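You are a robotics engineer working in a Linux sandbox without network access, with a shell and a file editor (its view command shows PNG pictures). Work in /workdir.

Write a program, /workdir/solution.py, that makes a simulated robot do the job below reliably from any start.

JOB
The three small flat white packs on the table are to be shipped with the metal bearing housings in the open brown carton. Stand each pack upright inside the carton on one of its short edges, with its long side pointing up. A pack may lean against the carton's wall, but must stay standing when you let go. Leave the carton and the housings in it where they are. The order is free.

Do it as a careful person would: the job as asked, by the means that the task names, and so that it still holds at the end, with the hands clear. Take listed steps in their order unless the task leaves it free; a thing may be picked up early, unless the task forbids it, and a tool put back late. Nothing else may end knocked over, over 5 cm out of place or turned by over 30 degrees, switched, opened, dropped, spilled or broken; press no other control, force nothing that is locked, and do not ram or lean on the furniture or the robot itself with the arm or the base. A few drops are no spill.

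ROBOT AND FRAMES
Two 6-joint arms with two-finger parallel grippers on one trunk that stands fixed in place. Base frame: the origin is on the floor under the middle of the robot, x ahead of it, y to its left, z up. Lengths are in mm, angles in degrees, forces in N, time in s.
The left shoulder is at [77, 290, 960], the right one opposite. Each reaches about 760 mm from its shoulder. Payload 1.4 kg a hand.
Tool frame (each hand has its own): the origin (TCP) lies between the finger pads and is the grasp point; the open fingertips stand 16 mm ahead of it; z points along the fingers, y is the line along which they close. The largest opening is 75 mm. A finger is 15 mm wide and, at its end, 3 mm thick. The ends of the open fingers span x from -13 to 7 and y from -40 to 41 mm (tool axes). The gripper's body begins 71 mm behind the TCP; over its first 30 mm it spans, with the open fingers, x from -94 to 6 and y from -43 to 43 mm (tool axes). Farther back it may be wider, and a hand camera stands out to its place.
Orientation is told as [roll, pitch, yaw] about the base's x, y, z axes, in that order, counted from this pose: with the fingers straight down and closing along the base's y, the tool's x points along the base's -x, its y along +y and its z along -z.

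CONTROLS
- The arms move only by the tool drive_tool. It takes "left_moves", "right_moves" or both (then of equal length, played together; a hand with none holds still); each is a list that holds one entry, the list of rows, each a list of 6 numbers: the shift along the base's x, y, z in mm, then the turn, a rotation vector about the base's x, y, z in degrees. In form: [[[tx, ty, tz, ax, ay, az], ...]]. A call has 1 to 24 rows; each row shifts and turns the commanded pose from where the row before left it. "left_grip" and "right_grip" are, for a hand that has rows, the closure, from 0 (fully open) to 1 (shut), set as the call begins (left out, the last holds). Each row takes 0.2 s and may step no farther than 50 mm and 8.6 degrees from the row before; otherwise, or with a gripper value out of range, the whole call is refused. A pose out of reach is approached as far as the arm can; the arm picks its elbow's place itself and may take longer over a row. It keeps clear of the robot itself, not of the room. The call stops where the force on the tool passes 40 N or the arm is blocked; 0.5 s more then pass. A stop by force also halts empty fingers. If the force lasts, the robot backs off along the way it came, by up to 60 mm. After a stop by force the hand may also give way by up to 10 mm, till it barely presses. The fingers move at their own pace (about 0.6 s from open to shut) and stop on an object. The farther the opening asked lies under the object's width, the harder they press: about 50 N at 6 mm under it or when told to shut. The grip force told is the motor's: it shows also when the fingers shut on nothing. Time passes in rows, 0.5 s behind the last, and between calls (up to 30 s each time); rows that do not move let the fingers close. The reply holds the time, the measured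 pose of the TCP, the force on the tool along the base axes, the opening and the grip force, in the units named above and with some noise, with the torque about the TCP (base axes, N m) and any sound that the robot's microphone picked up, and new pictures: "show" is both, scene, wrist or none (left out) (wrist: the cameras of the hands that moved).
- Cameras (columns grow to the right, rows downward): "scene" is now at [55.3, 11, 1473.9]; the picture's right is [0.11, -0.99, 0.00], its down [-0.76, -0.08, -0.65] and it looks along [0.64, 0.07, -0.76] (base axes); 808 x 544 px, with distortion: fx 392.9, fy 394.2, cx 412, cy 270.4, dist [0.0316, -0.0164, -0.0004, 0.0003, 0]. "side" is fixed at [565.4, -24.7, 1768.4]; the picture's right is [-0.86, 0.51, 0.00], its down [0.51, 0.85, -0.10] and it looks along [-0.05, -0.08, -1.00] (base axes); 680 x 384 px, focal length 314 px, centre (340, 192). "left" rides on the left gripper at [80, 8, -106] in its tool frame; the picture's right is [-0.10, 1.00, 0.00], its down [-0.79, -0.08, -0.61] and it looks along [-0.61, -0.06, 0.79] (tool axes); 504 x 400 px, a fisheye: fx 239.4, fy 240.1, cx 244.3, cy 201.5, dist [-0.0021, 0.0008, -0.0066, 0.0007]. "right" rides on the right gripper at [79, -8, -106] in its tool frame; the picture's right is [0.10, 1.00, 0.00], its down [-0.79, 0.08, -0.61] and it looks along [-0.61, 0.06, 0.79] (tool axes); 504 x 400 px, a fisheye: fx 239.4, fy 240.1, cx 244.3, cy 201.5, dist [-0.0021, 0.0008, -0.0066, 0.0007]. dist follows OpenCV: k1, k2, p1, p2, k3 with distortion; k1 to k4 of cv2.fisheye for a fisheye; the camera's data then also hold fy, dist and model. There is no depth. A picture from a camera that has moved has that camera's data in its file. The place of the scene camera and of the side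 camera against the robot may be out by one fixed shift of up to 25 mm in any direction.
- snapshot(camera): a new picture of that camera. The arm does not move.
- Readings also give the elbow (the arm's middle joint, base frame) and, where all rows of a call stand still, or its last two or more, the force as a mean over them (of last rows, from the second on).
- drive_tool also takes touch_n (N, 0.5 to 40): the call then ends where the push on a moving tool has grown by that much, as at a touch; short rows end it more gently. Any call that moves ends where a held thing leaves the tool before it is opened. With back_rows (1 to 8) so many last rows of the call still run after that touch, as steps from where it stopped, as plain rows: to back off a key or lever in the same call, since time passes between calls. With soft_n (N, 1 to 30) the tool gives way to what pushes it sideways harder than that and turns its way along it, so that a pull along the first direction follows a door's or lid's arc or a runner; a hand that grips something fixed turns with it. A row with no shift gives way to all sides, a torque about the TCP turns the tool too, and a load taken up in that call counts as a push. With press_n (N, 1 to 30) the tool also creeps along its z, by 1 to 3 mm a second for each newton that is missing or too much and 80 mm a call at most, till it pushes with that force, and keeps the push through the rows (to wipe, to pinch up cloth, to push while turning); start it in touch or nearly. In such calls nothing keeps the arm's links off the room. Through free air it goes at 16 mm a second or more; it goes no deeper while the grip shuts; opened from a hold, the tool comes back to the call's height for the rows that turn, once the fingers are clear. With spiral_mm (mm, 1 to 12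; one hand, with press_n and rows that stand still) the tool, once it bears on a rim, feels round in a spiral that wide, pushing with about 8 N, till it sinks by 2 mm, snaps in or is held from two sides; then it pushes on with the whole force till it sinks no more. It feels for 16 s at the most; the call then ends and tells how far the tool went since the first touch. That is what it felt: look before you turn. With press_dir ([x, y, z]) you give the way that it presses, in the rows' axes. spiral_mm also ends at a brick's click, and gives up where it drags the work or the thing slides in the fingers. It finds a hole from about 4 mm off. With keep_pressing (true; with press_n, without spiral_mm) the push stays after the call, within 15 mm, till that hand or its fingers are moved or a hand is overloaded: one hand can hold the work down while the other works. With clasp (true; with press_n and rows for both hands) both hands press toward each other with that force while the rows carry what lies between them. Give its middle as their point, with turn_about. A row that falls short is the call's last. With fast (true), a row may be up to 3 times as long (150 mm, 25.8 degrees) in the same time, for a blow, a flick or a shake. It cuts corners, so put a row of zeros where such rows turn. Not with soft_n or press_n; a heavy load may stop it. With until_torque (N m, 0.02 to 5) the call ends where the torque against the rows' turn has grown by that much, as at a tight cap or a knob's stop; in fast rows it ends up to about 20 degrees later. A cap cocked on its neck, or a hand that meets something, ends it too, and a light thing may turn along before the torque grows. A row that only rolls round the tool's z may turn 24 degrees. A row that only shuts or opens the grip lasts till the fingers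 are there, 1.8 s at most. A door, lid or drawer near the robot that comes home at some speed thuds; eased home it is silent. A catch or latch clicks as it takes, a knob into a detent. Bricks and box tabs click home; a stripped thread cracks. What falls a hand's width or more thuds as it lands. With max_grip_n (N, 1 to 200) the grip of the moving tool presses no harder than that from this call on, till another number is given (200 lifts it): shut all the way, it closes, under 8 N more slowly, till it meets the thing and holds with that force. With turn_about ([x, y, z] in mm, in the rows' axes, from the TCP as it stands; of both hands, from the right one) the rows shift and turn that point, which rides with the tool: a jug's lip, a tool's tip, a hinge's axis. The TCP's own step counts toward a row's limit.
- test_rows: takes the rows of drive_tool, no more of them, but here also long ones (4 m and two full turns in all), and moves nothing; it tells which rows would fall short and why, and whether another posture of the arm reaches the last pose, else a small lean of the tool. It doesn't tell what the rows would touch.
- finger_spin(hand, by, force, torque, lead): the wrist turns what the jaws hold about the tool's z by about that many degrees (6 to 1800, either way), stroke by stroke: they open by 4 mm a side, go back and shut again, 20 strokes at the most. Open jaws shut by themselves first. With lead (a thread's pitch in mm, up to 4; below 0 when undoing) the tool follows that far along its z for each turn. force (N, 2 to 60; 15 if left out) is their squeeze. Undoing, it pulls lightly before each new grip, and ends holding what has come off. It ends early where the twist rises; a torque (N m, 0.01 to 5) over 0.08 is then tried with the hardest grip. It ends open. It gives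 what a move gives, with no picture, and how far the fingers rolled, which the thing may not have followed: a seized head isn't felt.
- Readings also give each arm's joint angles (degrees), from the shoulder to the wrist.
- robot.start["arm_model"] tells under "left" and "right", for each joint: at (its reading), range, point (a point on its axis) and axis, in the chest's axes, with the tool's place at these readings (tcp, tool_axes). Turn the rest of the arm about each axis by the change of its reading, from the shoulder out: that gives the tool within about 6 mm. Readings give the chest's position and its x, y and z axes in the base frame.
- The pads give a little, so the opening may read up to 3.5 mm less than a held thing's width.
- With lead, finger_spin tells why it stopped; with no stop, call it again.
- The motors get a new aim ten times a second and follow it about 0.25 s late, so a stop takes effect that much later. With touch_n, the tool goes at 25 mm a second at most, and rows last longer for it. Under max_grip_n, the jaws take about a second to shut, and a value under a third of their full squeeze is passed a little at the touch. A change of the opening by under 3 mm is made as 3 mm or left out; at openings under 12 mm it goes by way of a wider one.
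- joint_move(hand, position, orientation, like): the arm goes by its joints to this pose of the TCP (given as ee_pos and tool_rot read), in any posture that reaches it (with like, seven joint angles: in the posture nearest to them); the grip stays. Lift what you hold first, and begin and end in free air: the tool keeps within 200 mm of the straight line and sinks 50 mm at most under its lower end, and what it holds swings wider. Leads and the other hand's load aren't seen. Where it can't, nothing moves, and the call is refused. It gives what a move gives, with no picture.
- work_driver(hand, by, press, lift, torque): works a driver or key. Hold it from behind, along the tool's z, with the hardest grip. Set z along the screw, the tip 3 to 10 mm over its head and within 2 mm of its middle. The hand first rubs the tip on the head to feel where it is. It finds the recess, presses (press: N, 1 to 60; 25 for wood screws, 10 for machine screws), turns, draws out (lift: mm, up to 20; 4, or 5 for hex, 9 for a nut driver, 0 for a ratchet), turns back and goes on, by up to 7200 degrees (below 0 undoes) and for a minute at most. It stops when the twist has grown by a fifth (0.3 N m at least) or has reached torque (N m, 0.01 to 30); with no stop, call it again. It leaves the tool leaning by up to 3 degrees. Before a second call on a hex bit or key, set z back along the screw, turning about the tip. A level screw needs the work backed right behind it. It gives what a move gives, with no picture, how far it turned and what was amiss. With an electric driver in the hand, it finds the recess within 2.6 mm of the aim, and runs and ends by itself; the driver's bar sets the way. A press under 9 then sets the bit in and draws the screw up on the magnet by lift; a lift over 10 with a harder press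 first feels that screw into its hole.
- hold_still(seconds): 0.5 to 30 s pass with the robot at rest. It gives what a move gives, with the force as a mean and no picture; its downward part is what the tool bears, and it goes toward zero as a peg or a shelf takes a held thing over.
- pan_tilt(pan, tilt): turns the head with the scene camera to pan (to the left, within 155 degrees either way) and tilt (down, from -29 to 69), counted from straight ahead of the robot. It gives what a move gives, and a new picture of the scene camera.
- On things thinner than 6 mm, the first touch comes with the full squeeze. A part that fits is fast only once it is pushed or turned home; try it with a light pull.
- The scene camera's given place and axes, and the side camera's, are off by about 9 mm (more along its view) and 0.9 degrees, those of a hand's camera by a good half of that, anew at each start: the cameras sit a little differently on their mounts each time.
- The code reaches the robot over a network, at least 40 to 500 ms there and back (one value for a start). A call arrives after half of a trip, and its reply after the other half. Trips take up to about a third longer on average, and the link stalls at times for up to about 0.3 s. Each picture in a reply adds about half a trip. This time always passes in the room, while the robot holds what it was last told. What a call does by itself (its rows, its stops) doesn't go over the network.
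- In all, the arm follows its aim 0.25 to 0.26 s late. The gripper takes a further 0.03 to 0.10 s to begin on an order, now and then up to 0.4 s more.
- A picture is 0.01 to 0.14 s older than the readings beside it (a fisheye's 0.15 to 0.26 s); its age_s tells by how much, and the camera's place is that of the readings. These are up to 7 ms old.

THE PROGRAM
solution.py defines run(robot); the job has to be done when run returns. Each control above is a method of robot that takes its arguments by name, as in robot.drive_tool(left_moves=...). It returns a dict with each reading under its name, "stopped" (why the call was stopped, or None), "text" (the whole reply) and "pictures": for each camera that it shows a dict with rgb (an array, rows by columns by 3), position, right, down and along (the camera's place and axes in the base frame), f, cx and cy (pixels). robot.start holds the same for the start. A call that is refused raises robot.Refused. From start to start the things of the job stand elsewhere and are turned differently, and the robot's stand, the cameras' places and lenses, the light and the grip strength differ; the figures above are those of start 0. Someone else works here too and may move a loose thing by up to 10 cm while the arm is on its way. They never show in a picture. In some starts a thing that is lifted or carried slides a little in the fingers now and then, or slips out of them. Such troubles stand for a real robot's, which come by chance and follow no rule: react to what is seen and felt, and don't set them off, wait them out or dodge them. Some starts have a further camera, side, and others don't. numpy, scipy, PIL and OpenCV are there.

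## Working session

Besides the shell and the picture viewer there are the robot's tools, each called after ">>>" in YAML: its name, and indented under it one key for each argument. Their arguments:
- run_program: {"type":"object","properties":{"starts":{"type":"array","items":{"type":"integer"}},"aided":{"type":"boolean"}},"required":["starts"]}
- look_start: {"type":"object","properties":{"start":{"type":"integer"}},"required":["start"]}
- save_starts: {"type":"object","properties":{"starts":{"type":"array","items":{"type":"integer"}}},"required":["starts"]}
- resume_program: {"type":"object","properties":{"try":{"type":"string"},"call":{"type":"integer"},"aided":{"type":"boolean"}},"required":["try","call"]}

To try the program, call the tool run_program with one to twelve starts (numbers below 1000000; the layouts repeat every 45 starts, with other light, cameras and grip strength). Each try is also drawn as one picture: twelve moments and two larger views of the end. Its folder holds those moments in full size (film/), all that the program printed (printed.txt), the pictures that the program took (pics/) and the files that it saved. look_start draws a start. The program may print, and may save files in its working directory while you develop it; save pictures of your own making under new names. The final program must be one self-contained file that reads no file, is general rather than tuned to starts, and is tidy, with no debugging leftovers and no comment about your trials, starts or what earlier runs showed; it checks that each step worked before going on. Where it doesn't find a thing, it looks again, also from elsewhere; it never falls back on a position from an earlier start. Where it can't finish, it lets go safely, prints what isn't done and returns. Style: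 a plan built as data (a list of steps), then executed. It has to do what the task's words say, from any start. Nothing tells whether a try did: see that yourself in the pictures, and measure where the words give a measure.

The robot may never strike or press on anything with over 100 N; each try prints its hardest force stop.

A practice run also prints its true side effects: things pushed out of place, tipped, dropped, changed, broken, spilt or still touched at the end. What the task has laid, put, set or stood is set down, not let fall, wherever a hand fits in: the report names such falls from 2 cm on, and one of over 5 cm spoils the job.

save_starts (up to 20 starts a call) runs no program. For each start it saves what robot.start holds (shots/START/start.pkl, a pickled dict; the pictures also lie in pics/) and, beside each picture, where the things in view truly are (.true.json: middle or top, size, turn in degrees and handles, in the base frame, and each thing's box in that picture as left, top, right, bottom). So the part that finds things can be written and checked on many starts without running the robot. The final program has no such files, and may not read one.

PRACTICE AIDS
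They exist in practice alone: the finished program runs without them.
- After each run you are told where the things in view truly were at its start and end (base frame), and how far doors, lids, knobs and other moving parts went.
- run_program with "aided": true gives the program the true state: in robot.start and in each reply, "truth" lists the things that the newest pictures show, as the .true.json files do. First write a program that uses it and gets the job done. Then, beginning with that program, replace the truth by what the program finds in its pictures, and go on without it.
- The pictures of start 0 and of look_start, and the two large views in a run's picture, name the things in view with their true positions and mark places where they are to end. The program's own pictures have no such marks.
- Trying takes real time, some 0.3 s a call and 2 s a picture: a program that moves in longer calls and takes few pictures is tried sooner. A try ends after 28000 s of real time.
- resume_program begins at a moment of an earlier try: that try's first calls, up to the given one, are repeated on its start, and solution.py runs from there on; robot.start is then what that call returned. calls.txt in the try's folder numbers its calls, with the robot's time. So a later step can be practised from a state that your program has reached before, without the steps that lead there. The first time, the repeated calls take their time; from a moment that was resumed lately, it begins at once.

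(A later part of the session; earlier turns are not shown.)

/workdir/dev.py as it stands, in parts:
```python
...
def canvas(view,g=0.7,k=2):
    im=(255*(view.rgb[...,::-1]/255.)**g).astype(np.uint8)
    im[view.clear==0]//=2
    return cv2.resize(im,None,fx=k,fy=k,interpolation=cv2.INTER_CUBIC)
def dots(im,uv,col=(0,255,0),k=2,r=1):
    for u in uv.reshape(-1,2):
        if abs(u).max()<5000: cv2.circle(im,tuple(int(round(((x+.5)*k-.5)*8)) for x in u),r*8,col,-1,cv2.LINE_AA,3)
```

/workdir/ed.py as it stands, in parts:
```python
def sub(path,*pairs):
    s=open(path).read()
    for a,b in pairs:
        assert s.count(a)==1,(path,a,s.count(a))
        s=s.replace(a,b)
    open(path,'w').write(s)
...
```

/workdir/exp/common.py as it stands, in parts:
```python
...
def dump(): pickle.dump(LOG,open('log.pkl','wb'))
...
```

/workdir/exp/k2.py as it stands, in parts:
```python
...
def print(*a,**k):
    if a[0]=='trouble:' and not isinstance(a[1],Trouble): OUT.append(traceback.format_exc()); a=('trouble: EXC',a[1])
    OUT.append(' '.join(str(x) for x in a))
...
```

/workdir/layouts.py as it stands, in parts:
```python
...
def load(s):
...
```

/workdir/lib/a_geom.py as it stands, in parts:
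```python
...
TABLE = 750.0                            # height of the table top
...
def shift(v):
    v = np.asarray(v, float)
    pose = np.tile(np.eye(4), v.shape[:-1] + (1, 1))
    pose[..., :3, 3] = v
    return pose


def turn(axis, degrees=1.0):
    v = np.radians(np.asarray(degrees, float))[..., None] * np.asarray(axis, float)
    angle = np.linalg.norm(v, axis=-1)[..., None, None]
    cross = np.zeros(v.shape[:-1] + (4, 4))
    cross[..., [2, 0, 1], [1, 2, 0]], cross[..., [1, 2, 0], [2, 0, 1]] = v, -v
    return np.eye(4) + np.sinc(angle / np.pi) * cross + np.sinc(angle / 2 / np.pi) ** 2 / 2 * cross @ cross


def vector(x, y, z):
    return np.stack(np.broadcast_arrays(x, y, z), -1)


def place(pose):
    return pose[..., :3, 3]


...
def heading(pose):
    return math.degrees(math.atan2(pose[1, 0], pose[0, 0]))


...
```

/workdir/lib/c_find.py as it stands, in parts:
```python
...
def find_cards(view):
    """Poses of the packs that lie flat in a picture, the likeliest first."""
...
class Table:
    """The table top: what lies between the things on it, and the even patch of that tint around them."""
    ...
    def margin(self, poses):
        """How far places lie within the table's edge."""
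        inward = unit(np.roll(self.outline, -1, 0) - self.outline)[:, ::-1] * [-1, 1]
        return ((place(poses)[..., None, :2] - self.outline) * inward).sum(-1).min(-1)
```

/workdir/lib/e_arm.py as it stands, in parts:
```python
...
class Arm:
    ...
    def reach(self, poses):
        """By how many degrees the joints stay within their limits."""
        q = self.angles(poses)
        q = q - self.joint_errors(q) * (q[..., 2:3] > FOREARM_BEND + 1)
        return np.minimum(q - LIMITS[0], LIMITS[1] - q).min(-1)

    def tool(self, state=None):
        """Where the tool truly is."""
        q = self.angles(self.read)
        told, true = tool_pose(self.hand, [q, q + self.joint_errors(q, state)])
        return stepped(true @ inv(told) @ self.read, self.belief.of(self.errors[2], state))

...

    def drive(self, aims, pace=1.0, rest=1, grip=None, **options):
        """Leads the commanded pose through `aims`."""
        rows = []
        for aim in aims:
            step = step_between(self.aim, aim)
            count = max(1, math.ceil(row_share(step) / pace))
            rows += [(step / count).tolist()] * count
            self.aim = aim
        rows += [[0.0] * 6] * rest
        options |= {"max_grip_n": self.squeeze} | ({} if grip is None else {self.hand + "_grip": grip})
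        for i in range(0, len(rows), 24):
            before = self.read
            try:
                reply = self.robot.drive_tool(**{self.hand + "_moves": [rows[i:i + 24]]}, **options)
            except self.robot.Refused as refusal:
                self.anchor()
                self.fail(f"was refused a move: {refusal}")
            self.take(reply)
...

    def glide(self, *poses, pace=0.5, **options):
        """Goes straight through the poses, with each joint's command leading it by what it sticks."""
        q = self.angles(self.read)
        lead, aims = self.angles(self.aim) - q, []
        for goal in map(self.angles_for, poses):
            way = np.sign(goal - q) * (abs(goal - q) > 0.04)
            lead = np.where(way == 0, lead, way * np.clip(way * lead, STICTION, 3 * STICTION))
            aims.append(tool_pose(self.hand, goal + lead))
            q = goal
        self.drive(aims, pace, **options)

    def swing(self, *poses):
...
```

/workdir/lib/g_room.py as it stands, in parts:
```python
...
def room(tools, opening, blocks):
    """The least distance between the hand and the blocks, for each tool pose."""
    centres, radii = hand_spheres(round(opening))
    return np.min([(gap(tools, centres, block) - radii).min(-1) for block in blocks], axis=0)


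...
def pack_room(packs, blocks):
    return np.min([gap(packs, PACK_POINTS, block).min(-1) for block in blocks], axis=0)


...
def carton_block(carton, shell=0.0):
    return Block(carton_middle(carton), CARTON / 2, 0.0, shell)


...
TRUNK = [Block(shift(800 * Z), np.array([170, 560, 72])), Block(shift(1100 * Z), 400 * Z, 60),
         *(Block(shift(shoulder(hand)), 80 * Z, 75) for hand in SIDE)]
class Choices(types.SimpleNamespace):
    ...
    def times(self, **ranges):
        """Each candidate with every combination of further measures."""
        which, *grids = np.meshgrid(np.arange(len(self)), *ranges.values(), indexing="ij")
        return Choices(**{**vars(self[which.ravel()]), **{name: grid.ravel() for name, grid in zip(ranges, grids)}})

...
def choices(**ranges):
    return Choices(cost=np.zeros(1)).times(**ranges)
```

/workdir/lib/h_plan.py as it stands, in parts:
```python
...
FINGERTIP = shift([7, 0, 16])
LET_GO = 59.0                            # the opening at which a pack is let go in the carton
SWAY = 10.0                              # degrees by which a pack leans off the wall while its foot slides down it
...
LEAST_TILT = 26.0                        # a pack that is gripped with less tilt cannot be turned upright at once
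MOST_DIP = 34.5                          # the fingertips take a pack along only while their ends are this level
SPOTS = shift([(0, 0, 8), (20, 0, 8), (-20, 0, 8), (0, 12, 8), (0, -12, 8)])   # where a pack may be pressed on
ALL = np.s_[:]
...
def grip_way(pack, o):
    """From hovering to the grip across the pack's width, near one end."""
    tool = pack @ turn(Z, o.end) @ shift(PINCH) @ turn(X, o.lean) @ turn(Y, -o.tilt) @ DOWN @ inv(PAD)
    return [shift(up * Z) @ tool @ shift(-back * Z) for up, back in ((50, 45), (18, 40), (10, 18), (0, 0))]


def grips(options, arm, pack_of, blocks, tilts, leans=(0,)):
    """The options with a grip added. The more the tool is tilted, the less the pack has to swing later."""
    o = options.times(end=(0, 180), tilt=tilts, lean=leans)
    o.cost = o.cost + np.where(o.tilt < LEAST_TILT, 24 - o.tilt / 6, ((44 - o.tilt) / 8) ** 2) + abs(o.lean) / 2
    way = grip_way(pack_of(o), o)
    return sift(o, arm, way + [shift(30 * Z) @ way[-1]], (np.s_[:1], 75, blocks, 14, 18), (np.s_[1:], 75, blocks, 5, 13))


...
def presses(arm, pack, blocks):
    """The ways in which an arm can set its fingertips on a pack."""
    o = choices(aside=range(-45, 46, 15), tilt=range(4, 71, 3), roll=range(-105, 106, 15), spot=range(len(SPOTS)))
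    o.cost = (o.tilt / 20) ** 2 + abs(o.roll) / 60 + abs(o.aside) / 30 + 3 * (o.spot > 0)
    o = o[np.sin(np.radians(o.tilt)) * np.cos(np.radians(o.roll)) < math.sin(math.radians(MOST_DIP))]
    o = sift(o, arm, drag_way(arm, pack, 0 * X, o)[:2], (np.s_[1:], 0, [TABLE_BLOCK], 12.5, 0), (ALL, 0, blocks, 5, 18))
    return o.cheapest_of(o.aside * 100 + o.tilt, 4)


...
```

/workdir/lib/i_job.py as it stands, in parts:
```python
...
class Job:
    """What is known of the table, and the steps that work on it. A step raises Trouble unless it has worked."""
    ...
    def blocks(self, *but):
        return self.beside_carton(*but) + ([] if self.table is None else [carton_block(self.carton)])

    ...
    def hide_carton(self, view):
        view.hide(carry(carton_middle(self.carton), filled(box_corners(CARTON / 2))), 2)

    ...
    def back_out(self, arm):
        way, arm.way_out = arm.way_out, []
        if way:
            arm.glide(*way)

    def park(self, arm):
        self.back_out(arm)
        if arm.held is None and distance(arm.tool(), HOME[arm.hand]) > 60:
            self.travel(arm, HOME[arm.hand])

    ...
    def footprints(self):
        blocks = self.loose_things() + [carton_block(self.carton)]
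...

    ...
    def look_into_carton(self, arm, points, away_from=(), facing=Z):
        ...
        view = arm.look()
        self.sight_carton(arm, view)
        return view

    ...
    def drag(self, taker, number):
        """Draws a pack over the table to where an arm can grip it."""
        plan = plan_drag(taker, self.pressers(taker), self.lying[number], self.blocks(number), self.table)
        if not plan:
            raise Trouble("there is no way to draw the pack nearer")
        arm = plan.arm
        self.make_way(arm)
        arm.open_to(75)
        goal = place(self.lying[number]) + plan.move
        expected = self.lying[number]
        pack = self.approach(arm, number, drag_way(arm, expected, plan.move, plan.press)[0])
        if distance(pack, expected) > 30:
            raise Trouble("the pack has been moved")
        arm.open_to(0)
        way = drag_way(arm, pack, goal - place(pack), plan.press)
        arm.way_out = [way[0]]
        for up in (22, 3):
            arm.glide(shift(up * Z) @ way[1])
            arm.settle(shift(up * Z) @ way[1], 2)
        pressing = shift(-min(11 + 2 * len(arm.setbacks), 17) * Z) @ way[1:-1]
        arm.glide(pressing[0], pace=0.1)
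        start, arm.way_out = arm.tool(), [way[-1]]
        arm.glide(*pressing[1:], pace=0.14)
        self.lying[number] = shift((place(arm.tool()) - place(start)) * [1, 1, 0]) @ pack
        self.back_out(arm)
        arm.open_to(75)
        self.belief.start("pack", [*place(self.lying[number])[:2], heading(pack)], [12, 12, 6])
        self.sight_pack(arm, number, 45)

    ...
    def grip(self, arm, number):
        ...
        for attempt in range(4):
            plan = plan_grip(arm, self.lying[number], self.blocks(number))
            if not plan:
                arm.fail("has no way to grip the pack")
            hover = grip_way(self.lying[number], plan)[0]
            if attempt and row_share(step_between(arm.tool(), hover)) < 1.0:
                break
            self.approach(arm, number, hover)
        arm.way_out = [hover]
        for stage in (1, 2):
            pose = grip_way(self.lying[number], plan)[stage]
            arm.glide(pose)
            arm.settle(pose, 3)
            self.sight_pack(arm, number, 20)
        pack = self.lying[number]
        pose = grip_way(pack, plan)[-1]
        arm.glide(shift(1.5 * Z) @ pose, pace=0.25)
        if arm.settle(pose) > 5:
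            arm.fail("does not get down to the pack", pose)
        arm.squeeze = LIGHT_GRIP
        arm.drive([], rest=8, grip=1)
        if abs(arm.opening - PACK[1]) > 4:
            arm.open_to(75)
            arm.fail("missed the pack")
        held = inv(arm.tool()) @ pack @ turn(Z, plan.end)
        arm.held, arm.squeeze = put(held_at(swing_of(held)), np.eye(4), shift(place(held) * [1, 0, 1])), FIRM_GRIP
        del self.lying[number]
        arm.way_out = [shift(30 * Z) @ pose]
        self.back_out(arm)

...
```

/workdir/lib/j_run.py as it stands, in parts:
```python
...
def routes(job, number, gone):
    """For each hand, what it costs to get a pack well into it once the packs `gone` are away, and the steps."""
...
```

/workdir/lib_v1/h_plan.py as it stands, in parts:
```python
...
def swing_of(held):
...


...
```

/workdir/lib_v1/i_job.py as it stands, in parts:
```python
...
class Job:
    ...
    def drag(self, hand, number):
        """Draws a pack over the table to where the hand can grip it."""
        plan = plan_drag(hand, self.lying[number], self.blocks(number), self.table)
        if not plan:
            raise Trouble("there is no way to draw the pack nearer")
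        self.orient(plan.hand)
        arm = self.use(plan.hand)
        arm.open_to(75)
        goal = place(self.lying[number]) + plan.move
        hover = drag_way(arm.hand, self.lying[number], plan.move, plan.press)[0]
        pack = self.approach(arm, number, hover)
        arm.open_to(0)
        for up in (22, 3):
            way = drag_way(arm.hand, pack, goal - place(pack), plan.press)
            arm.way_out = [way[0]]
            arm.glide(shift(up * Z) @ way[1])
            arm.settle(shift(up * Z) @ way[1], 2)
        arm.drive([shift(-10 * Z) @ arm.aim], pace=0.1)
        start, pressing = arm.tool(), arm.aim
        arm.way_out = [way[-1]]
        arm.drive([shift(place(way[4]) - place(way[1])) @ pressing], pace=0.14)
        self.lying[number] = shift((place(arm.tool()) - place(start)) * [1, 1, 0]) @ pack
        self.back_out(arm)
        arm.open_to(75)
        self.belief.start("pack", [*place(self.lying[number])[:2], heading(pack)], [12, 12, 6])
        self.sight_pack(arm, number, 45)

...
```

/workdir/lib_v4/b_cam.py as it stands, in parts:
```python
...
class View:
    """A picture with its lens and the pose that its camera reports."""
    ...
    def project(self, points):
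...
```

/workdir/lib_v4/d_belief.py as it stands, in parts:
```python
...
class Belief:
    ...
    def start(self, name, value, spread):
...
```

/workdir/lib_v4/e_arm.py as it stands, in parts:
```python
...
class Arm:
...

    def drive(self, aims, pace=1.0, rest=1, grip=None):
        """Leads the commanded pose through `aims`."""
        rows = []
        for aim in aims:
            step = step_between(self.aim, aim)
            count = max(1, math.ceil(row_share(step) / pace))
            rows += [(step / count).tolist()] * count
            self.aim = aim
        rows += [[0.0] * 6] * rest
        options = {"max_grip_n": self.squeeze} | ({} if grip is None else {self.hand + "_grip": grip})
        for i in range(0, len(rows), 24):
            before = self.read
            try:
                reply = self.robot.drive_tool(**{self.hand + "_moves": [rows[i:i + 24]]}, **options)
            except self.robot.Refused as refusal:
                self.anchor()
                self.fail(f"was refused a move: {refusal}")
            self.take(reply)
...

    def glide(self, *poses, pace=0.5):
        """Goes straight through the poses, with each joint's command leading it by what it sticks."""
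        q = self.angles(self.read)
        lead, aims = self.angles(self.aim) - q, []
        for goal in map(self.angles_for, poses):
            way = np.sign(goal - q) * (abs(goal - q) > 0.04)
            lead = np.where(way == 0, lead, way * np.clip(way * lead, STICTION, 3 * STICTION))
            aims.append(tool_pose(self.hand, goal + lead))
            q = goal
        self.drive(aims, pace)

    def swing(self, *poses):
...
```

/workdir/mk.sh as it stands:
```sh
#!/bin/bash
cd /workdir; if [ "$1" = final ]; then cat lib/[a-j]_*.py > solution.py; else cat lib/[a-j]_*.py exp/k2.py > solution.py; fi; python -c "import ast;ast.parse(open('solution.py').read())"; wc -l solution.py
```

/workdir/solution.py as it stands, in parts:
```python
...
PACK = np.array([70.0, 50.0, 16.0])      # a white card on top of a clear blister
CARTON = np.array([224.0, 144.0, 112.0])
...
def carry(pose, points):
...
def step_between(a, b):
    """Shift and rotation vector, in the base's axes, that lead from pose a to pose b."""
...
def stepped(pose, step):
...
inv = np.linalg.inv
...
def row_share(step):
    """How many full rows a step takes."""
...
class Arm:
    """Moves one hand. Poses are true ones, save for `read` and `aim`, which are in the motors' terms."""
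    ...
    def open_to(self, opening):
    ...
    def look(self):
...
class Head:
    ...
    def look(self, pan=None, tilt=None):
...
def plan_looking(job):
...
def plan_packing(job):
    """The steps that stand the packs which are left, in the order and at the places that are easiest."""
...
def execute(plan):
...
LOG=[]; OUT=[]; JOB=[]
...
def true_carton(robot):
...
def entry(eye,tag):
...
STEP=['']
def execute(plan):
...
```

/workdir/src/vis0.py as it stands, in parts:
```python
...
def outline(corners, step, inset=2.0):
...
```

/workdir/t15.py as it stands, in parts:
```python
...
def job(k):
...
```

```bash
cd /workdir; cat > /tmp/e7.py <<'EOF'
from ed import *
sub('lib/e_arm.py',("def drive(self, aims, pace=1.0, rest=1, grip=None, **options):","def drive(self, aims, pace=1.0, rest=1, grip=None):"),
("""        options |= {"max_grip_n": self.squeeze} | ({} if""","""        options = {"max_grip_n": self.squeeze} | ({} if"""),
("def glide(self, *poses, pace=0.5, **options):","def glide(self, *poses, pace=0.5):"),
("        self.drive(aims, pace, **options)\n","        self.drive(aims, pace)\n"))
sub('lib/h_plan.py',
("""    o = o[np.sin(np.radians(o.tilt)) * np.cos(np.radians(o.roll)) < math.sin(math.radians(MOST_DIP))]
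""","""    o = o[(o.tilt < 35) | (abs(o.roll) >= 75)]
"""),
("MOST_DIP = 34.5                          # the fingertips take a pack along only while their ends are this level\n",""),
('''    """The ways in which an arm can set its fingertips on a pack."""''','''    """The ways in which an arm can set its fingertips on a pack: on their ends, or on the side of one."""'''))
sub('lib/i_job.py',("""        pressing = shift(-min(11 + 2 * len(arm.setbacks), 17) * Z) @ way[1:-1]
""","""        depth = np.clip(0.6 * plan.press.tilt - 2, 12, 27)
        pressing = shift(-depth * (Z + 0.6 * way[1][:3, 2] * [1, 1, 0])) @ way[1:-1]
"""),
("""        start, arm.way_out = arm.tool(), [way[-1]]
""","""        arm.way_out = [way[-1]]
"""),
("""        self.lying[number] = shift((place(arm.tool()) - place(start)) * [1, 1, 0]) @ pack
""","""        self.lying[number] = shift(goal - place(pack)) @ pack
"""))
EOF
python /tmp/e7.py; cat > t50.py <<'EOF'
from t15 import *
L=pickle.load(open('runs/026_start68/log.pkl','rb'))
k=[i for i,l in enumerate(L) if 'hand' not in l]; print(k)
j=job(23); l=L[k[-1]]; v=View(l['pic']); v.pose=l['cam']; C=l['carton']; j.belief.start('carton',[*place(C)[:2],heading(C)],[1,1,1]); j.hide_carton(v)
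cards=find_cards(v); print(place(C),[place(c) for c in cards]); j.lying={0:min(cards,key=lambda c:c[1,3])}; pack=j.lying[0]; print(heading(pack),pack_room(pack,[carton_block(C)]),pack_room(pack,j.press),j.table.margin(pack))
arm=j.arms['right']
o=choices().times(end=(0,180),tilt=np.arange(0,49,4),lean=(-4,0,4)); way=np.array(grip_way(pack,o))
for i in range(len(o)):
    if o.lean[i]==0 and o.tilt[i]%8==0: print(o.end[i],o.tilt[i],'reach',arm.reach(way[:,i]).min().round(),'carton',room(way[:,i],75,[carton_block(C)]).round(),'press',room(way[:,i],75,j.press).min().round(),'trunk',room(way[:,i],75,TRUNK).min().round())
print({h:(c,[s.what for s in st]) for h,(c,st) in routes(j,0,frozenset()).items()})
im=canvas(v,0.7,1); dots(im,v.project(vector(*j.table.outline.T,TABLE)),(0,255,0),1,2); cv2.imwrite('v/a.png',im)
EOF
python t50.py
```

```text
[0, 7, 35, 37, 38, 40, 42, 44, 46, 48, 50, 52, 54]
[ 465.9 -401.4  750. ] [array([ 314.2, -519.2,  758. ])]
152.76346206665042 41.58737960303068 205.60433246610512 27.565137823120494
0 0 reach -48.0 carton [21.  9.  5.  5.] press 92.0 trunk 53.0
0 8 reach -49.0 carton [20.  7.  3.  4.] press 70.0 trunk 61.0
0 16 reach -50.0 carton [18.  5.  2.  3.] press 50.0 trunk 70.0
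0 24 reach -52.0 carton [16.  2.  1.  1.] press 33.0 trunk 81.0
0 32 reach -53.0 carton [13. -1. -1.  0.] press 18.0 trunk 93.0
0 40 reach -55.0 carton [ 9. -2. -2. -1.] press -1.0 trunk 106.0
0 48 reach -56.0 carton [ 3. -5. -3. -1.] press -33.0 trunk 119.0
180 0 reach 34.0 carton [23.  7.  0.  0.] press 127.0 trunk 32.0
180 8 reach 44.0 carton [26. 12.  2.  1.] press 139.0 trunk 16.0
180 16 reach 45.0 carton [28. 15.  5.  2.] press 150.0 trunk 3.0
180 24 reach 36.0 carton [31. 19.  9.  4.] press 159.0 trunk -15.0
180 32 reach 27.0 carton [36. 22. 13.  5.] press 170.0 trunk -26.0
180 40 reach 18.0 carton [42. 29. 15.  8.] press 183.0 trunk -37.0
180 48 reach 9.0 carton [48. 39. 21. 11.] press 197.0 trunk -54.0
{'left': (np.float64(52.7719999348476), ['grip the pack with the right hand', 'lay the pack down for the left hand', 'grip the pack with the left hand']), 'right': (np.float64(30.771999934847603), ['grip the pack with the right hand', 'lay the pack down for the right hand', 'grip the pack with the right hand'])}
```

View /workdir/v/a.png

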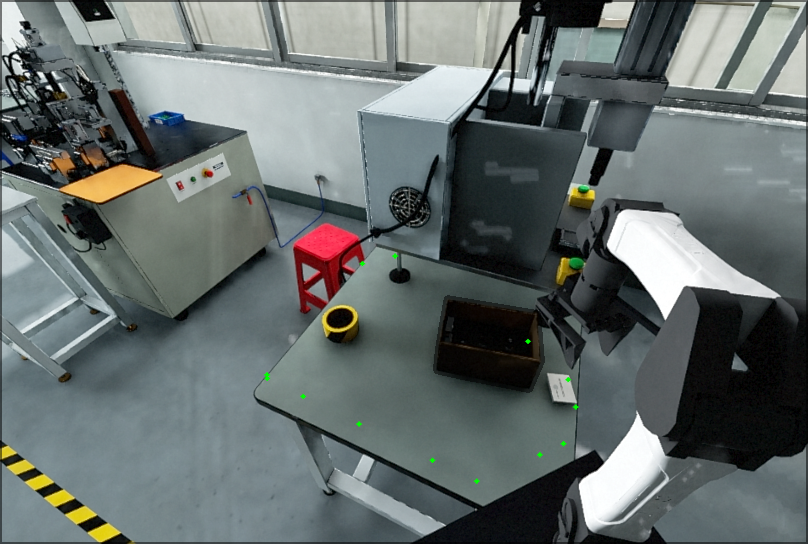

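```bash
cd /workdir; grep -n -B3 -A2 "no way to grip" runs/026_start68/log.txt | sed -n 1,14p | cut -c1-150; cat >> t50.py <<'EOF'
j.table=Table(v,j.footprints()); blocks=j.blocks(0); table=j.table; print(table.outline.round().tolist(), table.margin(pack))
def move_of(o): return place(turn(Z, o.toward) @ shift(vector(o.length, 0, 0)))
o = choices(length=np.arange(20, 361, 20), toward=np.arange(0, 360, 15))
o.cost = 7 + o.length / 30
sweep = np.array([shift(share * move_of(o)) @ pack for share in np.linspace(0.1, 1, 10)])
least = min(pack_room(pack, blocks), 14)
o = o[(pack_room(sweep, blocks).min(0) > least - 1) & (table.margin(sweep[-1]) > min(table.margin(pack), 45) - 1)]
print([(int(a),int(b)) for a,b in zip(o.length,o.toward)])
o = grips(o, arm, lambda o: shift(move_of(o)) @ pack, blocks, (8, 28, 36, 44)); print(len(o), len(presses(arm,pack,blocks)))
EOF
python t50.py | tail -3
```

```text
78-  standing 0.83 [0.7 4.7]  est(c) [ 97. -24.  38.] true-est [-1.7 -1.   0. ] tilt 90
79-#165 t288.7 grip the pack with the right hand right 0
80-  [34] pack 1.00 [ 309.8 -516.3  152.5] est(c) [-182.1   63.7    8. ] true-est [ 0.4 -1.7  0. ] tilt 0
81:trouble: the right hand has no way to grip the pack
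82-#167 t291.8 survey the table
83-  [35] carton 0.89  [ 464.4 -401.4   55.9]
84-#169 t294.4 grip the pack with the right hand right 0
85-  [36] pack 1.00 [ 309.5 -516.9  152.6] est(c) [-182.7   63.7    8. ] true-est [ 0.9 -1.7  0. ] tilt 0
86:trouble: the right hand has no way to grip the pack
87-#171 t303.3 survey the table
88-  [37] carton 0.88  [ 464.6 -401.4   55.9]
89-#173 t305.9 grip the pack with the right hand right 0
90:trouble: the right hand has no way to grip the pack
91-#173 t305.9 survey the table
[[588.0, -349.0], [469.0, -268.0], [294.0, -481.0], [272.0, -525.0], [334.0, -557.0], [463.0, -535.0]] 25.000005267790584
[(20, 0), (20, 15), (20, 30), (20, 45), (20, 60), (20, 75), (20, 90), (20, 330), (20, 345), (40, 0), (40, 345)]
0 341
```

```bash
cd /workdir; cat > /tmp/e8.py <<'EOF'
from ed import *
sub('lib/h_plan.py',("LET_GO = 59.0                            # the opening at which a pack is let go in the carton","TAKE, LET_GO = 66.0, 59.0                # the openings at which a pack is taken, and let go in the carton"),
("(np.s_[:1], 75, blocks, 14, 18), (np.s_[1:], 75, blocks, 5, 13))","(np.s_[:1], 75, blocks, 12, 18), (np.s_[1:], TAKE, blocks, 5, 13))"))
sub('lib/i_job.py',("""        arm.way_out = [hover]
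        for stage in (1, 2):""","""        arm.way_out = [hover]
        arm.open_to(TAKE)
        for stage in (1, 2):"""),
("""        if abs(arm.opening - PACK[1]) > 4:
            arm.open_to(75)""","""        if abs(arm.opening - PACK[1]) > 4:
            arm.open_to(TAKE)"""))
EOF
python /tmp/e8.py; cat > exp/drop.py <<'EOF'

class Dropped(Exception): pass
FUSE=[None,None]
_drive=Arm.drive
def drive(s,aims,pace=1.0,rest=1,grip=None):
    if s.held is not None and FUSE[0]==STEP[0] and len(aims):
        last=s.aim; fine=[]
        for a in aims:
            st=step_between(last,a); c=max(1,math.ceil(row_share(st)/pace)); fine+=[stepped(last,st*(i+1)/c) for i in range(c)]; last=a
        if len(fine)>=FUSE[1]:
            _drive(s,fine[:max(FUSE[1],1)],pace,1); FUSE[0]=None; P=s.tool()@s.held
            print('Q drop',STEP[0],'at',place(inv(JOB[0].carton)@P),'swing',round(swing_of(s.held))); s.held=None; s.squeeze=200; _drive(s,[],rest=3,grip=1-57/75); raise Dropped(P)
        FUSE[1]-=len(fine)
    _drive(s,aims,pace,rest,grip)
Arm.drive=drive
def _run(robot):
    job=Job(robot); execute(plan_looking(job)); rng=np.random.default_rng(int(abs(robot.start['left_ee_pos'][0]*10+robot.start['left_contact_force'][0]*1000))); D=[]
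    try:
      plan=plan_packing(job); fuses=[('lower',int(rng.integers(2,20))),('pivot',int(rng.integers(5,60))),('lower',int(rng.integers(4,26)))]
      groups=[]
      for st in plan:
          if st.action==job.confirm_slot: groups.append([])
          elif st.action!=job.check: groups[-1].append(st)
      for g,f in zip(groups,fuses):
        FUSE[:]=f
        try: execute(g)
        except Trouble as e: print('Q trouble',e); break
        except Dropped as e:
            P=e.args[0]; arm=g[-1].arguments[0]; job.back_out(arm); arm.open_to(75); arm.look()
            ps=[t for t in robot.shot['truth'] if t['name']=='blister pack']; inside=(abs(place(inv(job.carton)@P)[:2])<CARTON[:2]/2).all()
            pts=carry(job.carton,vector(*np.mgrid[-95:96:19,-55:56:22].reshape(2,-1),30)) if inside else place(P)*[1,1,0]+vector(*np.mgrid[-50:51:25,-50:51:25].reshape(2,-1),TABLE+16)
            tried=[]; V=[]
            for i in range(3):
                v=job.look_into_carton(arm,pts,tried); tried.append(arm.tool()); V.append(dict(entry(arm,'d')))
            job.park(arm); job.head.look(); V.append(dict(entry(job.head,'d'))); D.append(V)
            ps={tuple(t['centre']):t for v in V for t in v['truth'] if t['name']=='blister pack'}
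            t=min(ps.values(),key=lambda t:np.linalg.norm(np.array(t['centre'])[:2]-place(P)[:2])); print('Q   lands',place(inv(true_carton(robot))@shift(t['centre'])).round(),{k:v for k,v in t.items() if k not in('name','centre','box','size')})
    finally: pickle.dump(D,open('drops.pkl','wb')); LOG[:]=LOG[-3:]
EOF
./mk.sh; cat exp/drop.py >> solution.py; cat shots/0/pics/000_left.true.json | head -c 900
```

```text
1896 solution.py
{"time_s": 0.0, "things": [{"name": "blister pack", "centre": [652.0, -214.0, 758.0], "size": [70.0, 50.0, 16.0], "yaw": 4.0, "tilt": 0, "foot_top_z": [750.0, 766.0], "box": [107, 249, 127, 266]}, {"name": "housing carton", "top": [642.0, -32.0, 753.0], "size": [200.0, 120.0], "yaw": -19.0}, {"name": "blister pack", "centre": [695.0, 150.0, 758.0], "size": [70.0, 50.0, 16.0], "yaw": -123.0, "tilt": 0, "foot_top_z": [750.0, 766.0], "box": [248, 254, 285, 275]}, {"name": "blister pack", "centre": [659.0, 248.0, 758.0], "size": [70.0, 50.0, 16.0], "yaw": -69.0, "tilt": 0, "foot_top_z": [750.0, 766.0], "box": [290, 239, 315, 264]}, {"name": "bearing in the bearing housing", "centre": [591.0, 15.0, 776.0], "moves": "slides", "axis": [0.0, 0.0, -1.0], "now": 0.0, "shut_open": [0.0, 7.0]}, {"name": "roll of hazard tape", "centre": [541.0, 325.0, 774.0], "size": [94.0, 89.0, 48.0], "yaw": -90.0,
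```

>>> run_program:
  starts: [9,12,24,25,28,34,37,42]
  aided: true

```text
start 9: the program ran to its end; ended at 111 s after 67 calls; force stops 0; side effects: none; picture: runs/030_start9/film.png
truly, at the start (base frame, mm): blister pack middle [434.0, -185.0, 758.0], turned -161.0 degrees; housing carton top [500.0, 22.0, 753.0], turned 101.0 degrees; blister pack middle [646.0, 175.0, 758.0], turned -66.0 degrees; blister pack middle [492.0, 270.0, 758.0], turned -177.0 degrees; roll of hazard tape middle [484.0, 375.0, 774.0], turned -90.0 degrees; bearing in the bearing housing middle [457.0, 78.0, 776.0], slid to 0.0 (shut 0.0, open 7.0); bearing housing middle [457.0, 78.0, 763.0], turned 100.0 degrees; bearing in the bearing housing middle [515.0, 89.0, 776.0], slid to 0.0 (shut 0.0, open 7.0); bearing housing middle [515.0, 89.0, 763.0], turned 103.0 degrees; open carton middle [500.0, 22.0, 806.0], turned 101.0 degrees; bearing in the bearing housing middle [474.0, 13.0, 776.0], slid to 0.0 (shut 0.0, open 7.0); bearing in the bearing housing middle [526.0, 30.0, 776.0], slid to 0.0 (shut 0.0, open 7.0); bearing housing middle [474.0, 13.0, 763.0], turned 102.0 degrees; bearing housing middle [526.0, 30.0, 763.0], turned 101.0 degrees; bearing in the bearing housing middle [486.0, -46.0, 776.0], slid to 0.0 (shut 0.0, open 7.0); bearing housing middle [486.0, -46.0, 763.0], turned 101.0 degrees
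truly, at the end (base frame, mm): 
truly, parts that move: bearing in the bearing housing slides from 0 (shut) to 7 (open) mm: 0 at the start, 0 to 0 on the way, 0 at the end
trouble: CRASH
done []

start 12: the program ran to its end; ended at 63 s after 38 calls; force stops 0; side effects: none; picture: runs/030_start12/film.png
truly, at the start (base frame, mm): blister pack middle [626.0, -180.0, 758.0], turned -102.0 degrees; housing carton top [485.0, 36.0, 753.0], turned 28.0 degrees; blister pack middle [652.0, 314.0, 758.0], turned -132.0 degrees; blister pack middle [467.0, 210.0, 758.0], turned -155.0 degrees; roll of hazard tape middle [450.0, 375.0, 774.0], turned -90.0 degrees; bearing in the bearing housing middle [416.0, 30.0, 776.0], slid to 0.0 (shut 0.0, open 7.0); bearing in the bearing housing middle [469.0, 58.0, 776.0], slid to 0.0 (shut 0.0, open 7.0); bearing housing middle [416.0, 30.0, 763.0], turned 28.0 degrees; bearing housing middle [469.0, 58.0, 763.0], turned 29.0 degrees; open carton middle [485.0, 36.0, 806.0], turned 28.0 degrees; bearing in the bearing housing middle [526.0, 94.0, 776.0], slid to 0.0 (shut 0.0, open 7.0); bearing housing middle [526.0, 94.0, 763.0], turned 27.0 degrees; bearing in the bearing housing middle [437.0, -19.0, 776.0], slid to 0.0 (shut 0.0, open 7.0); bearing in the bearing housing middle [500.0, 14.0, 776.0], slid to 0.0 (shut 0.0, open 7.0); bearing housing middle [437.0, -19.0, 763.0], turned 26.0 degrees; bearing housing middle [500.0, 14.0, 763.0], turned 28.0 degrees
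truly, at the end (base frame, mm): blister pack middle [626.0, -180.0, 758.0], turned -102.0 degrees; housing carton top [485.0, 36.0, 753.0], turned 28.0 degrees; blister pack middle [652.0, 314.0, 758.0], turned -132.0 degrees; blister pack middle [394.0, 279.0, 758.0], turned -154.0 degrees; bearing in the bearing housing middle [469.0, 58.0, 776.0], slid to 0.0 (shut 0.0, open 7.0); bearing housing middle [469.0, 58.0, 763.0], turned 29.0 degrees; bearing in the bearing housing middle [526.0, 94.0, 776.0], slid to 0.0 (shut 0.0, open 7.0); bearing housing middle [526.0, 94.0, 763.0], turned 27.0 degrees; bearing in the bearing housing middle [416.0, 30.0, 776.0], slid to 0.0 (shut 0.0, open 7.0); bearing housing middle [416.0, 30.0, 763.0], turned 28.0 degrees; open carton middle [485.0, 36.0, 806.0], turned 28.0 degrees; bearing in the bearing housing middle [500.0, 14.0, 776.0], slid to 0.0 (shut 0.0, open 7.0); bearing housing middle [500.0, 14.0, 763.0], turned 28.0 degrees; roll of hazard tape middle [450.0, 375.0, 774.0], turned -90.0 degrees; bearing in the bearing housing middle [554.0, 41.0, 776.0], slid to 0.0 (shut 0.0, open 7.0); bearing housing middle [554.0, 41.0, 763.0], turned 30.0 degrees
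truly, parts that move: bearing in the bearing housing slides from 0 (shut) to 7 (open) mm: 0 at the start, 0 to 0 on the way, 0 at the end
done []

start 24: the program ran to its end; ended at 210 s after 139 calls; force stops 0; side effects: blister was dropped, not set down; picture: runs/030_start24/film.png
truly, at the start (base frame, mm): blister pack middle [486.0, -212.0, 758.0], turned -93.0 degrees; housing carton top [502.0, -38.0, 753.0], turned -26.0 degrees; blister pack middle [648.0, 214.0, 758.0], turned -40.0 degrees; blister pack middle [466.0, 270.0, 758.0], turned 13.0 degrees; roll of hazard tape middle [472.0, 375.0, 774.0], turned -90.0 degrees; bearing in the bearing housing middle [457.0, 14.0, 776.0], slid to 0.0 (shut 0.0, open 7.0); bearing housing middle [457.0, 14.0, 763.0], turned -26.0 degrees; bearing in the bearing housing middle [429.0, -30.0, 776.0], slid to 0.0 (shut 0.0, open 7.0); bearing housing middle [429.0, -30.0, 763.0], turned -28.0 degrees; bearing in the bearing housing middle [511.0, -12.0, 776.0], slid to 0.0 (shut 0.0, open 7.0); bearing housing middle [511.0, -12.0, 763.0], turned -26.0 degrees; open carton middle [502.0, -38.0, 806.0], turned -26.0 degrees; bearing in the bearing housing middle [493.0, -64.0, 776.0], slid to 0.0 (shut 0.0, open 7.0); bearing housing middle [493.0, -64.0, 763.0], turned -26.0 degrees; bearing in the bearing housing middle [573.0, -39.0, 776.0], slid to 0.0 (shut 0.0, open 7.0); bearing housing middle [573.0, -39.0, 763.0], turned -27.0 degrees
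truly, at the end (base frame, mm): blister pack middle [450.0, -153.0, 758.0], turned -109.0 degrees; housing carton top [502.0, -38.0, 753.0], turned -26.0 degrees; blister pack middle [503.0, -47.0, 788.0], turned 155.0 degrees; blister pack middle [362.0, 70.0, 758.0], turned -78.0 degrees; roll of hazard tape middle [471.0, 376.0, 774.0], turned -91.0 degrees
truly, parts that move: bearing in the bearing housing slides from 0 (shut) to 7 (open) mm: 0 at the start, 0 to 0 on the way, 0 at the end
done ['[ 5. -8. 38.] 180']

start 25: the program ran to its end; ended at 78 s after 41 calls; force stops 0; side effects: none; picture: runs/030_start25/film.png
truly, at the start (base frame, mm): blister pack middle [411.0, -212.0, 758.0], turned -163.0 degrees; housing carton top [499.0, -10.0, 753.0], turned -168.0 degrees; blister pack middle [518.0, 223.0, 758.0], turned 39.0 degrees; blister pack middle [404.0, 235.0, 758.0], turned 46.0 degrees; bearing in the bearing housing middle [443.0, -53.0, 776.0], slid to 0.0 (shut 0.0, open 7.0); bearing in the bearing housing middle [431.0, 4.0, 776.0], slid to 0.0 (shut 0.0, open 7.0); bearing housing middle [443.0, -53.0, 763.0], turned -169.0 degrees; bearing housing middle [431.0, 4.0, 763.0], turned -167.0 degrees; open carton middle [499.0, -10.0, 806.0], turned -168.0 degrees; bearing in the bearing housing middle [508.0, -36.0, 776.0], slid to 0.0 (shut 0.0, open 7.0); bearing in the bearing housing middle [491.0, 16.0, 776.0], slid to 0.0 (shut 0.0, open 7.0); roll of hazard tape middle [340.0, 375.0, 774.0], turned -90.0 degrees; bearing housing middle [508.0, -36.0, 763.0], turned -168.0 degrees; bearing housing middle [491.0, 16.0, 763.0], turned -168.0 degrees; bearing in the bearing housing middle [567.0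, -24.0, 776.0], slid to 0.0 (shut 0.0, open 7.0); bearing in the bearing housing middle [561.0, 28.0, 776.0], slid to 0.0 (shut 0.0, open 7.0)
truly, at the end (base frame, mm): blister pack middle [411.0, -212.0, 758.0], turned -163.0 degrees; housing carton top [499.0, -10.0, 753.0], turned -168.0 degrees; blister pack middle [518.0, 223.0, 758.0], turned 39.0 degrees; blister pack middle [395.0, 218.0, 758.0], turned 55.0 degrees; roll of hazard tape middle [340.0, 375.0, 774.0], turned -90.0 degrees; bearing in the bearing housing middle [491.0, 16.0, 776.0], slid to 0.0 (shut 0.0, open 7.0); bearing in the bearing housing middle [431.0, 4.0, 776.0], slid to 0.0 (shut 0.0, open 7.0); bearing housing middle [491.0, 16.0, 763.0], turned -168.0 degrees; bearing housing middle [431.0, 4.0, 763.0], turned -167.0 degrees; open carton middle [499.0, -10.0, 806.0], turned -168.0 degrees; bearing in the bearing housing middle [561.0, 28.0, 776.0], slid to 0.0 (shut 0.0, open 7.0); bearing housing middle [561.0, 28.0, 763.0], turned -170.0 degrees; bearing in the bearing housing middle [508.0, -36.0, 776.0], slid to 0.0 (shut 0.0, open 7.0); bearing in the bearing housing middle [443.0, -53.0, 776.0], slid to 0.0 (shut 0.0, open 7.0); bearing housing middle [508.0, -36.0, 763.0], turned -168.0 degrees; bearing housing middle [443.0, -53.0, 763.0], turned -169.0 degrees
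truly, parts that move: bearing in the bearing housing slides from 0 (shut) to 7 (open) mm: 0 at the start, 0 to 0 on the way, 0 at the end
done []

start 28: the program ran to its end; ended at 73 s after 30 calls; force stops 0; side effects: none; picture: runs/030_start28/film.png
truly, at the start (base frame, mm): blister pack middle [463.0, -208.0, 758.0], turned -154.0 degrees; housing carton top [347.0, -25.0, 753.0], turned 92.0 degrees; blister pack middle [580.0, 151.0, 758.0], turned 118.0 degrees; blister pack middle [450.0, 226.0, 758.0], turned 153.0 degrees; bearing in the bearing housing middle [375.0, -93.0, 776.0], slid to 0.0 (shut 0.0, open 7.0); bearing in the bearing housing middle [323.0, -90.0, 776.0], slid to 0.0 (shut 0.0, open 7.0); bearing housing middle [375.0, -93.0, 763.0], turned 90.0 degrees; bearing housing middle [323.0, -90.0, 763.0], turned 92.0 degrees; open carton middle [347.0, -25.0, 806.0], turned 92.0 degrees; bearing in the bearing housing middle [320.0, -30.0, 776.0], slid to 0.0 (shut 0.0, open 7.0); bearing in the bearing housing middle [374.0, -21.0, 776.0], slid to 0.0 (shut 0.0, open 7.0); bearing housing middle [320.0, -30.0, 763.0], turned 93.0 degrees; bearing housing middle [374.0, -21.0, 763.0], turned 92.0 degrees; bearing in the bearing housing middle [372.0, 39.0, 776.0], slid to 0.0 (shut 0.0, open 7.0); bearing in the bearing housing middle [313.0, 37.0, 776.0], slid to 0.0 (shut 0.0, open 7.0); bearing housing middle [372.0, 39.0, 763.0], turned 94.0 degrees
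truly, at the end (base frame, mm): blister pack middle [463.0, -208.0, 758.0], turned -154.0 degrees; housing carton top [347.0, -25.0, 753.0], turned 92.0 degrees; blister pack middle [526.0, 129.0, 758.0], turned 119.0 degrees; blister pack middle [450.0, 226.0, 758.0], turned 153.0 degrees; bearing in the bearing housing middle [372.0, 39.0, 776.0], slid to 0.0 (shut 0.0, open 7.0); bearing housing middle [372.0, 39.0, 763.0], turned 94.0 degrees; bearing in the bearing housing middle [374.0, -21.0, 776.0], slid to 0.0 (shut 0.0, open 7.0); bearing housing middle [374.0, -21.0, 763.0], turned 92.0 degrees; bearing in the bearing housing middle [313.0, 37.0, 776.0], slid to 0.0 (shut 0.0, open 7.0); bearing housing middle [313.0, 37.0, 763.0], turned 91.0 degrees; open carton middle [347.0, -25.0, 806.0], turned 92.0 degrees; bearing in the bearing housing middle [320.0, -30.0, 776.0], slid to 0.0 (shut 0.0, open 7.0); bearing housing middle [320.0, -30.0, 763.0], turned 93.0 degrees; roll of hazard tape middle [305.0, 432.0, 774.0], turned -90.0 degrees; bearing in the bearing housing middle [375.0, -93.0, 776.0], slid to 0.0 (shut 0.0, open 7.0); bearing housing middle [375.0, -93.0, 763.0], turned 90.0 degrees
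truly, parts that move: bearing in the bearing housing slides from 0 (shut) to 7 (open) mm: 0 at the start, 0 to 0 on the way, 0 at the end
done []

start 34: the program ran to its end; ended at 254 s after 130 calls; force stops 0; side effects: none; picture: runs/030_start34/film.png
truly, at the start (base frame, mm): blister pack middle [445.0, -201.0, 758.0], turned 127.0 degrees; housing carton top [488.0, -1.0, 753.0], turned -31.0 degrees; blister pack middle [566.0, 291.0, 758.0], turned 46.0 degrees; blister pack middle [483.0, 177.0, 758.0], turned -37.0 degrees; roll of hazard tape middle [418.0, 375.0, 774.0], turned -90.0 degrees; bearing in the bearing housing middle [447.0, 55.0, 776.0], slid to 0.0 (shut 0.0, open 7.0); bearing housing middle [447.0, 55.0, 763.0], turned -31.0 degrees; bearing in the bearing housing middle [416.0, 12.0, 776.0], slid to 0.0 (shut 0.0, open 7.0); bearing housing middle [416.0, 12.0, 763.0], turned -33.0 degrees; bearing in the bearing housing middle [499.0, 24.0, 776.0], slid to 0.0 (shut 0.0, open 7.0); open carton middle [488.0, -1.0, 806.0], turned -31.0 degrees; bearing housing middle [499.0, 24.0, 763.0], turned -30.0 degrees; bearing in the bearing housing middle [477.0, -26.0, 776.0], slid to 0.0 (shut 0.0, open 7.0); bearing housing middle [477.0, -26.0, 763.0], turned -31.0 degrees; bearing in the bearing housing middle [559.0, -7.0, 776.0], slid to 0.0 (shut 0.0, open 7.0); bearing housing middle [559.0, -7.0, 763.0], turned -32.0 degrees
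truly, at the end (base frame, mm): blister pack middle [423.0, -138.0, 758.0], turned -98.0 degrees; housing carton top [488.0, -1.0, 753.0], turned -31.0 degrees; blister pack middle [452.0, 249.0, 775.0], turned -39.0 degrees; blister pack middle [466.0, -59.0, 778.0], turned 149.0 degrees; bearing in the bearing housing middle [447.0, 55.0, 776.0], slid to 0.0 (shut 0.0, open 7.0); bearing housing middle [447.0, 55.0, 763.0], turned -31.0 degrees; bearing in the bearing housing middle [499.0, 24.0, 776.0], slid to 0.0 (shut 0.0, open 7.0); bearing in the bearing housing middle [416.0, 12.0, 776.0], slid to 0.0 (shut 0.0, open 7.0); open carton middle [488.0, -1.0, 806.0], turned -31.0 degrees; bearing housing middle [499.0, 24.0, 763.0], turned -30.0 degrees; bearing housing middle [416.0, 12.0, 763.0], turned -33.0 degrees; bearing in the bearing housing middle [477.0, -26.0, 776.0], slid to 0.0 (shut 0.0, open 7.0); bearing housing middle [477.0, -26.0, 763.0], turned -31.0 degrees; bearing in the bearing housing middle [559.0, -7.0, 776.0], slid to 0.0 (shut 0.0, open 7.0); bearing housing middle [559.0, -7.0, 763.0], turned -32.0 degrees; roll of hazard tape middle [418.0, 375.0, 774.0], turned -90.0 degrees
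truly, parts that move: bearing in the bearing housing slides from 0 (shut) to 7 (open) mm: 0 at the start, 0 to 0 on the way, 0 at the end
done ['[ 11. -61.  28.] 90']

start 37: the program ran to its end; ended at 242 s after 134 calls; force stops 0; side effects: blister on the floor; picture: runs/030_start37/film.png
truly, at the start (base frame, mm): blister pack middle [563.0, -179.0, 758.0], turned -170.0 degrees; housing carton top [536.0, 39.0, 753.0], turned 10.0 degrees; blister pack middle [599.0, 215.0, 758.0], turned 1.0 degrees; blister pack middle [573.0, 327.0, 758.0], turned -136.0 degrees; roll of hazard tape middle [404.0, 375.0, 774.0], turned -90.0 degrees; bearing in the bearing housing middle [469.0, 55.0, 776.0], slid to 0.0 (shut 0.0, open 7.0); bearing housing middle [469.0, 55.0, 763.0], turned 10.0 degrees; bearing in the bearing housing middle [528.0, 65.0, 776.0], slid to 0.0 (shut 0.0, open 7.0); bearing housing middle [528.0, 65.0, 763.0], turned 10.0 degrees; open carton middle [536.0, 39.0, 806.0], turned 10.0 degrees; bearing in the bearing housing middle [593.0, 80.0, 776.0], slid to 0.0 (shut 0.0, open 7.0); bearing in the bearing housing middle [473.0, 2.0, 776.0], slid to 0.0 (shut 0.0, open 7.0); bearing housing middle [593.0, 80.0, 763.0], turned 9.0 degrees; bearing housing middle [473.0, 2.0, 763.0], turned 8.0 degrees; bearing in the bearing housing middle [544.0, 13.0, 776.0], slid to 0.0 (shut 0.0, open 7.0); bearing housing middle [544.0, 13.0, 763.0], turned 10.0 degrees
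truly, at the end (base frame, mm): blister pack middle [391.0, 153.0, 758.0], turned -155.0 degrees; housing carton top [536.0, 39.0, 753.0], turned 10.0 degrees; blister pack middle [576.0, 20.0, 788.0], turned -101.0 degrees; blister pack middle [276.0, 60.0, 8.0], turned -25.0 degrees; roll of hazard tape middle [404.0, 375.0, 774.0], turned -90.0 degrees
truly, parts that move: bearing in the bearing housing slides from 0 (shut) to 7 (open) mm: 0 at the start, 0 to 0 on the way, 0 at the end; servo press left start button slides from 0 (shut) to 5 (open) mm: -0 at the start, -0 to -0 on the way, -0 at the end
done ['[ 36. -26.  38.] 180']

start 42: the program ran to its end; ended at 227 s after 140 calls; force stops 0; side effects: blister on the floor; blister was dropped, not set down; picture: runs/030_start42/film.png
truly, at the start (base frame, mm): blister pack middle [477.0, -184.0, 758.0], turned -178.0 degrees; housing carton top [528.0, 13.0, 753.0], turned 114.0 degrees; blister pack middle [581.0, 326.0, 758.0], turned -151.0 degrees; blister pack middle [462.0, 273.0, 758.0], turned -133.0 degrees; roll of hazard tape middle [405.0, 405.0, 774.0], turned -90.0 degrees; bearing in the bearing housing middle [474.0, 58.0, 776.0], slid to 0.0 (shut 0.0, open 7.0); bearing housing middle [474.0, 58.0, 763.0], turned 113.0 degrees; bearing in the bearing housing middle [528.0, 82.0, 776.0], slid to 0.0 (shut 0.0, open 7.0); bearing housing middle [528.0, 82.0, 763.0], turned 116.0 degrees; open carton middle [528.0, 13.0, 806.0], turned 114.0 degrees; bearing in the bearing housing middle [505.0, -2.0, 776.0], slid to 0.0 (shut 0.0, open 7.0); bearing housing middle [505.0, -2.0, 763.0], turned 115.0 degrees; bearing in the bearing housing middle [552.0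, 27.0, 776.0], slid to 0.0 (shut 0.0, open 7.0); bearing housing middle [552.0, 27.0, 763.0], turned 114.0 degrees; bearing in the bearing housing middle [529.0, -56.0, 776.0], slid to 0.0 (shut 0.0, open 7.0); bearing housing middle [529.0, -56.0, 763.0], turned 114.0 degrees
truly, at the end (base frame, mm): blister pack middle [496.0, -60.0, 788.0], turned -133.0 degrees; housing carton top [528.0, 13.0, 753.0], turned 114.0 degrees; blister pack middle [-268.0, -593.0, 8.0], turned 143.0 degrees; blister pack middle [410.0, 181.0, 758.0], turned 120.0 degrees; roll of hazard tape middle [405.0, 405.0, 774.0], turned -90.0 degrees
truly, parts that move: bearing in the bearing housing slides from 0 (shut) to 7 (open) mm: 0 at the start, 0 to 0 on the way, 0 at the end
done ['[ 54. -59.  38.] 90']
```

```bash
cd /workdir; for d in runs/030_*; do echo $d; grep "^Q\|Trouble\|Error" $d/log.txt | cut -c1-200; done
```

```text
runs/030_start12
Q trouble the left hand does not see the pack where it was
runs/030_start24
Q drop lower at [-113.7   24.2  255.9] swing -8
Q   lands [-173.   36.    8.] {'yaw': -78.0, 'tilt': 0, 'foot_top_z': [750.0, 766.0]}
Q drop pivot at [-23.9 -62.4 131.9] swing 46
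Q   lands [   4. -126.    8.] {'yaw': -109.0, 'tilt': 0, 'foot_top_z': [750.0, 766.0]}
Q drop lower at [-84.9 -27.1 220.5] swing -10
Q   lands [ 5. -8. 38.] {'yaw': 155.0, 'tilt': 180, 'foot_top_z': [780.0, 796.0]}
runs/030_start25
Q trouble the pack slipped out of the fingers
runs/030_start28
Q trouble the left hand does not see the pack where it was
runs/030_start34
Q drop lower at [-87.3 -25.  241.3] swing -7
Q   lands [ 11. -61.  28.] {'yaw': 149.0, 'tilt': 90, 'foot_top_z': [753.0, 803.0]}
Q drop pivot at [ -0.3 -71.6 124.3] swing 46
Q   lands [ 11. -61.  28.] {'yaw': 149.0, 'tilt': 90, 'foot_top_z': [753.0, 803.0]}
Q trouble the pack slipped out of the fingers
runs/030_start37
Q drop lower at [-141.6  -13.6  260. ] swing -13
Q   lands [-123.  137.    8.] {'yaw': -155.0, 'tilt': 180, 'foot_top_z': [750.0, 766.0]}
Q drop pivot at [-180.9   54.7  154.6] swing 50
Q   lands [-252.   66. -742.] {'yaw': -25.0, 'tilt': 180, 'foot_top_z': [0.0, 16.0]}
Q drop lower at [-56.4  20.  210.6] swing -12
Q   lands [ 36. -26.  38.] {'yaw': -101.0, 'tilt': 180, 'foot_top_z': [780.0, 796.0]}
runs/030_start42
Q drop lower at [ 53.3 -52.6  85.8] swing -26
Q   lands [ 54. -59.  38.] {'yaw': -134.0, 'tilt': 90, 'foot_top_z': [753.0, 823.0]}
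Q drop pivot at [-138.6  -25.3  176.9] swing 46
Q   lands [-201.  -39.    8.] {'yaw': 120.0, 'tilt': 0, 'foot_top_z': [750.0, 766.0]}
Q drop lower at [-152.1  -52.3  252.3] swing -9
Q   lands [-201.  -39.    8.] {'yaw': 120.0, 'tilt': 0, 'foot_top_z': [750.0, 766.0]}
runs/030_start9
Q drop lower at [137.7 -49.4 248.1] swing -15
ValueError: min() iterable argument is empty
```

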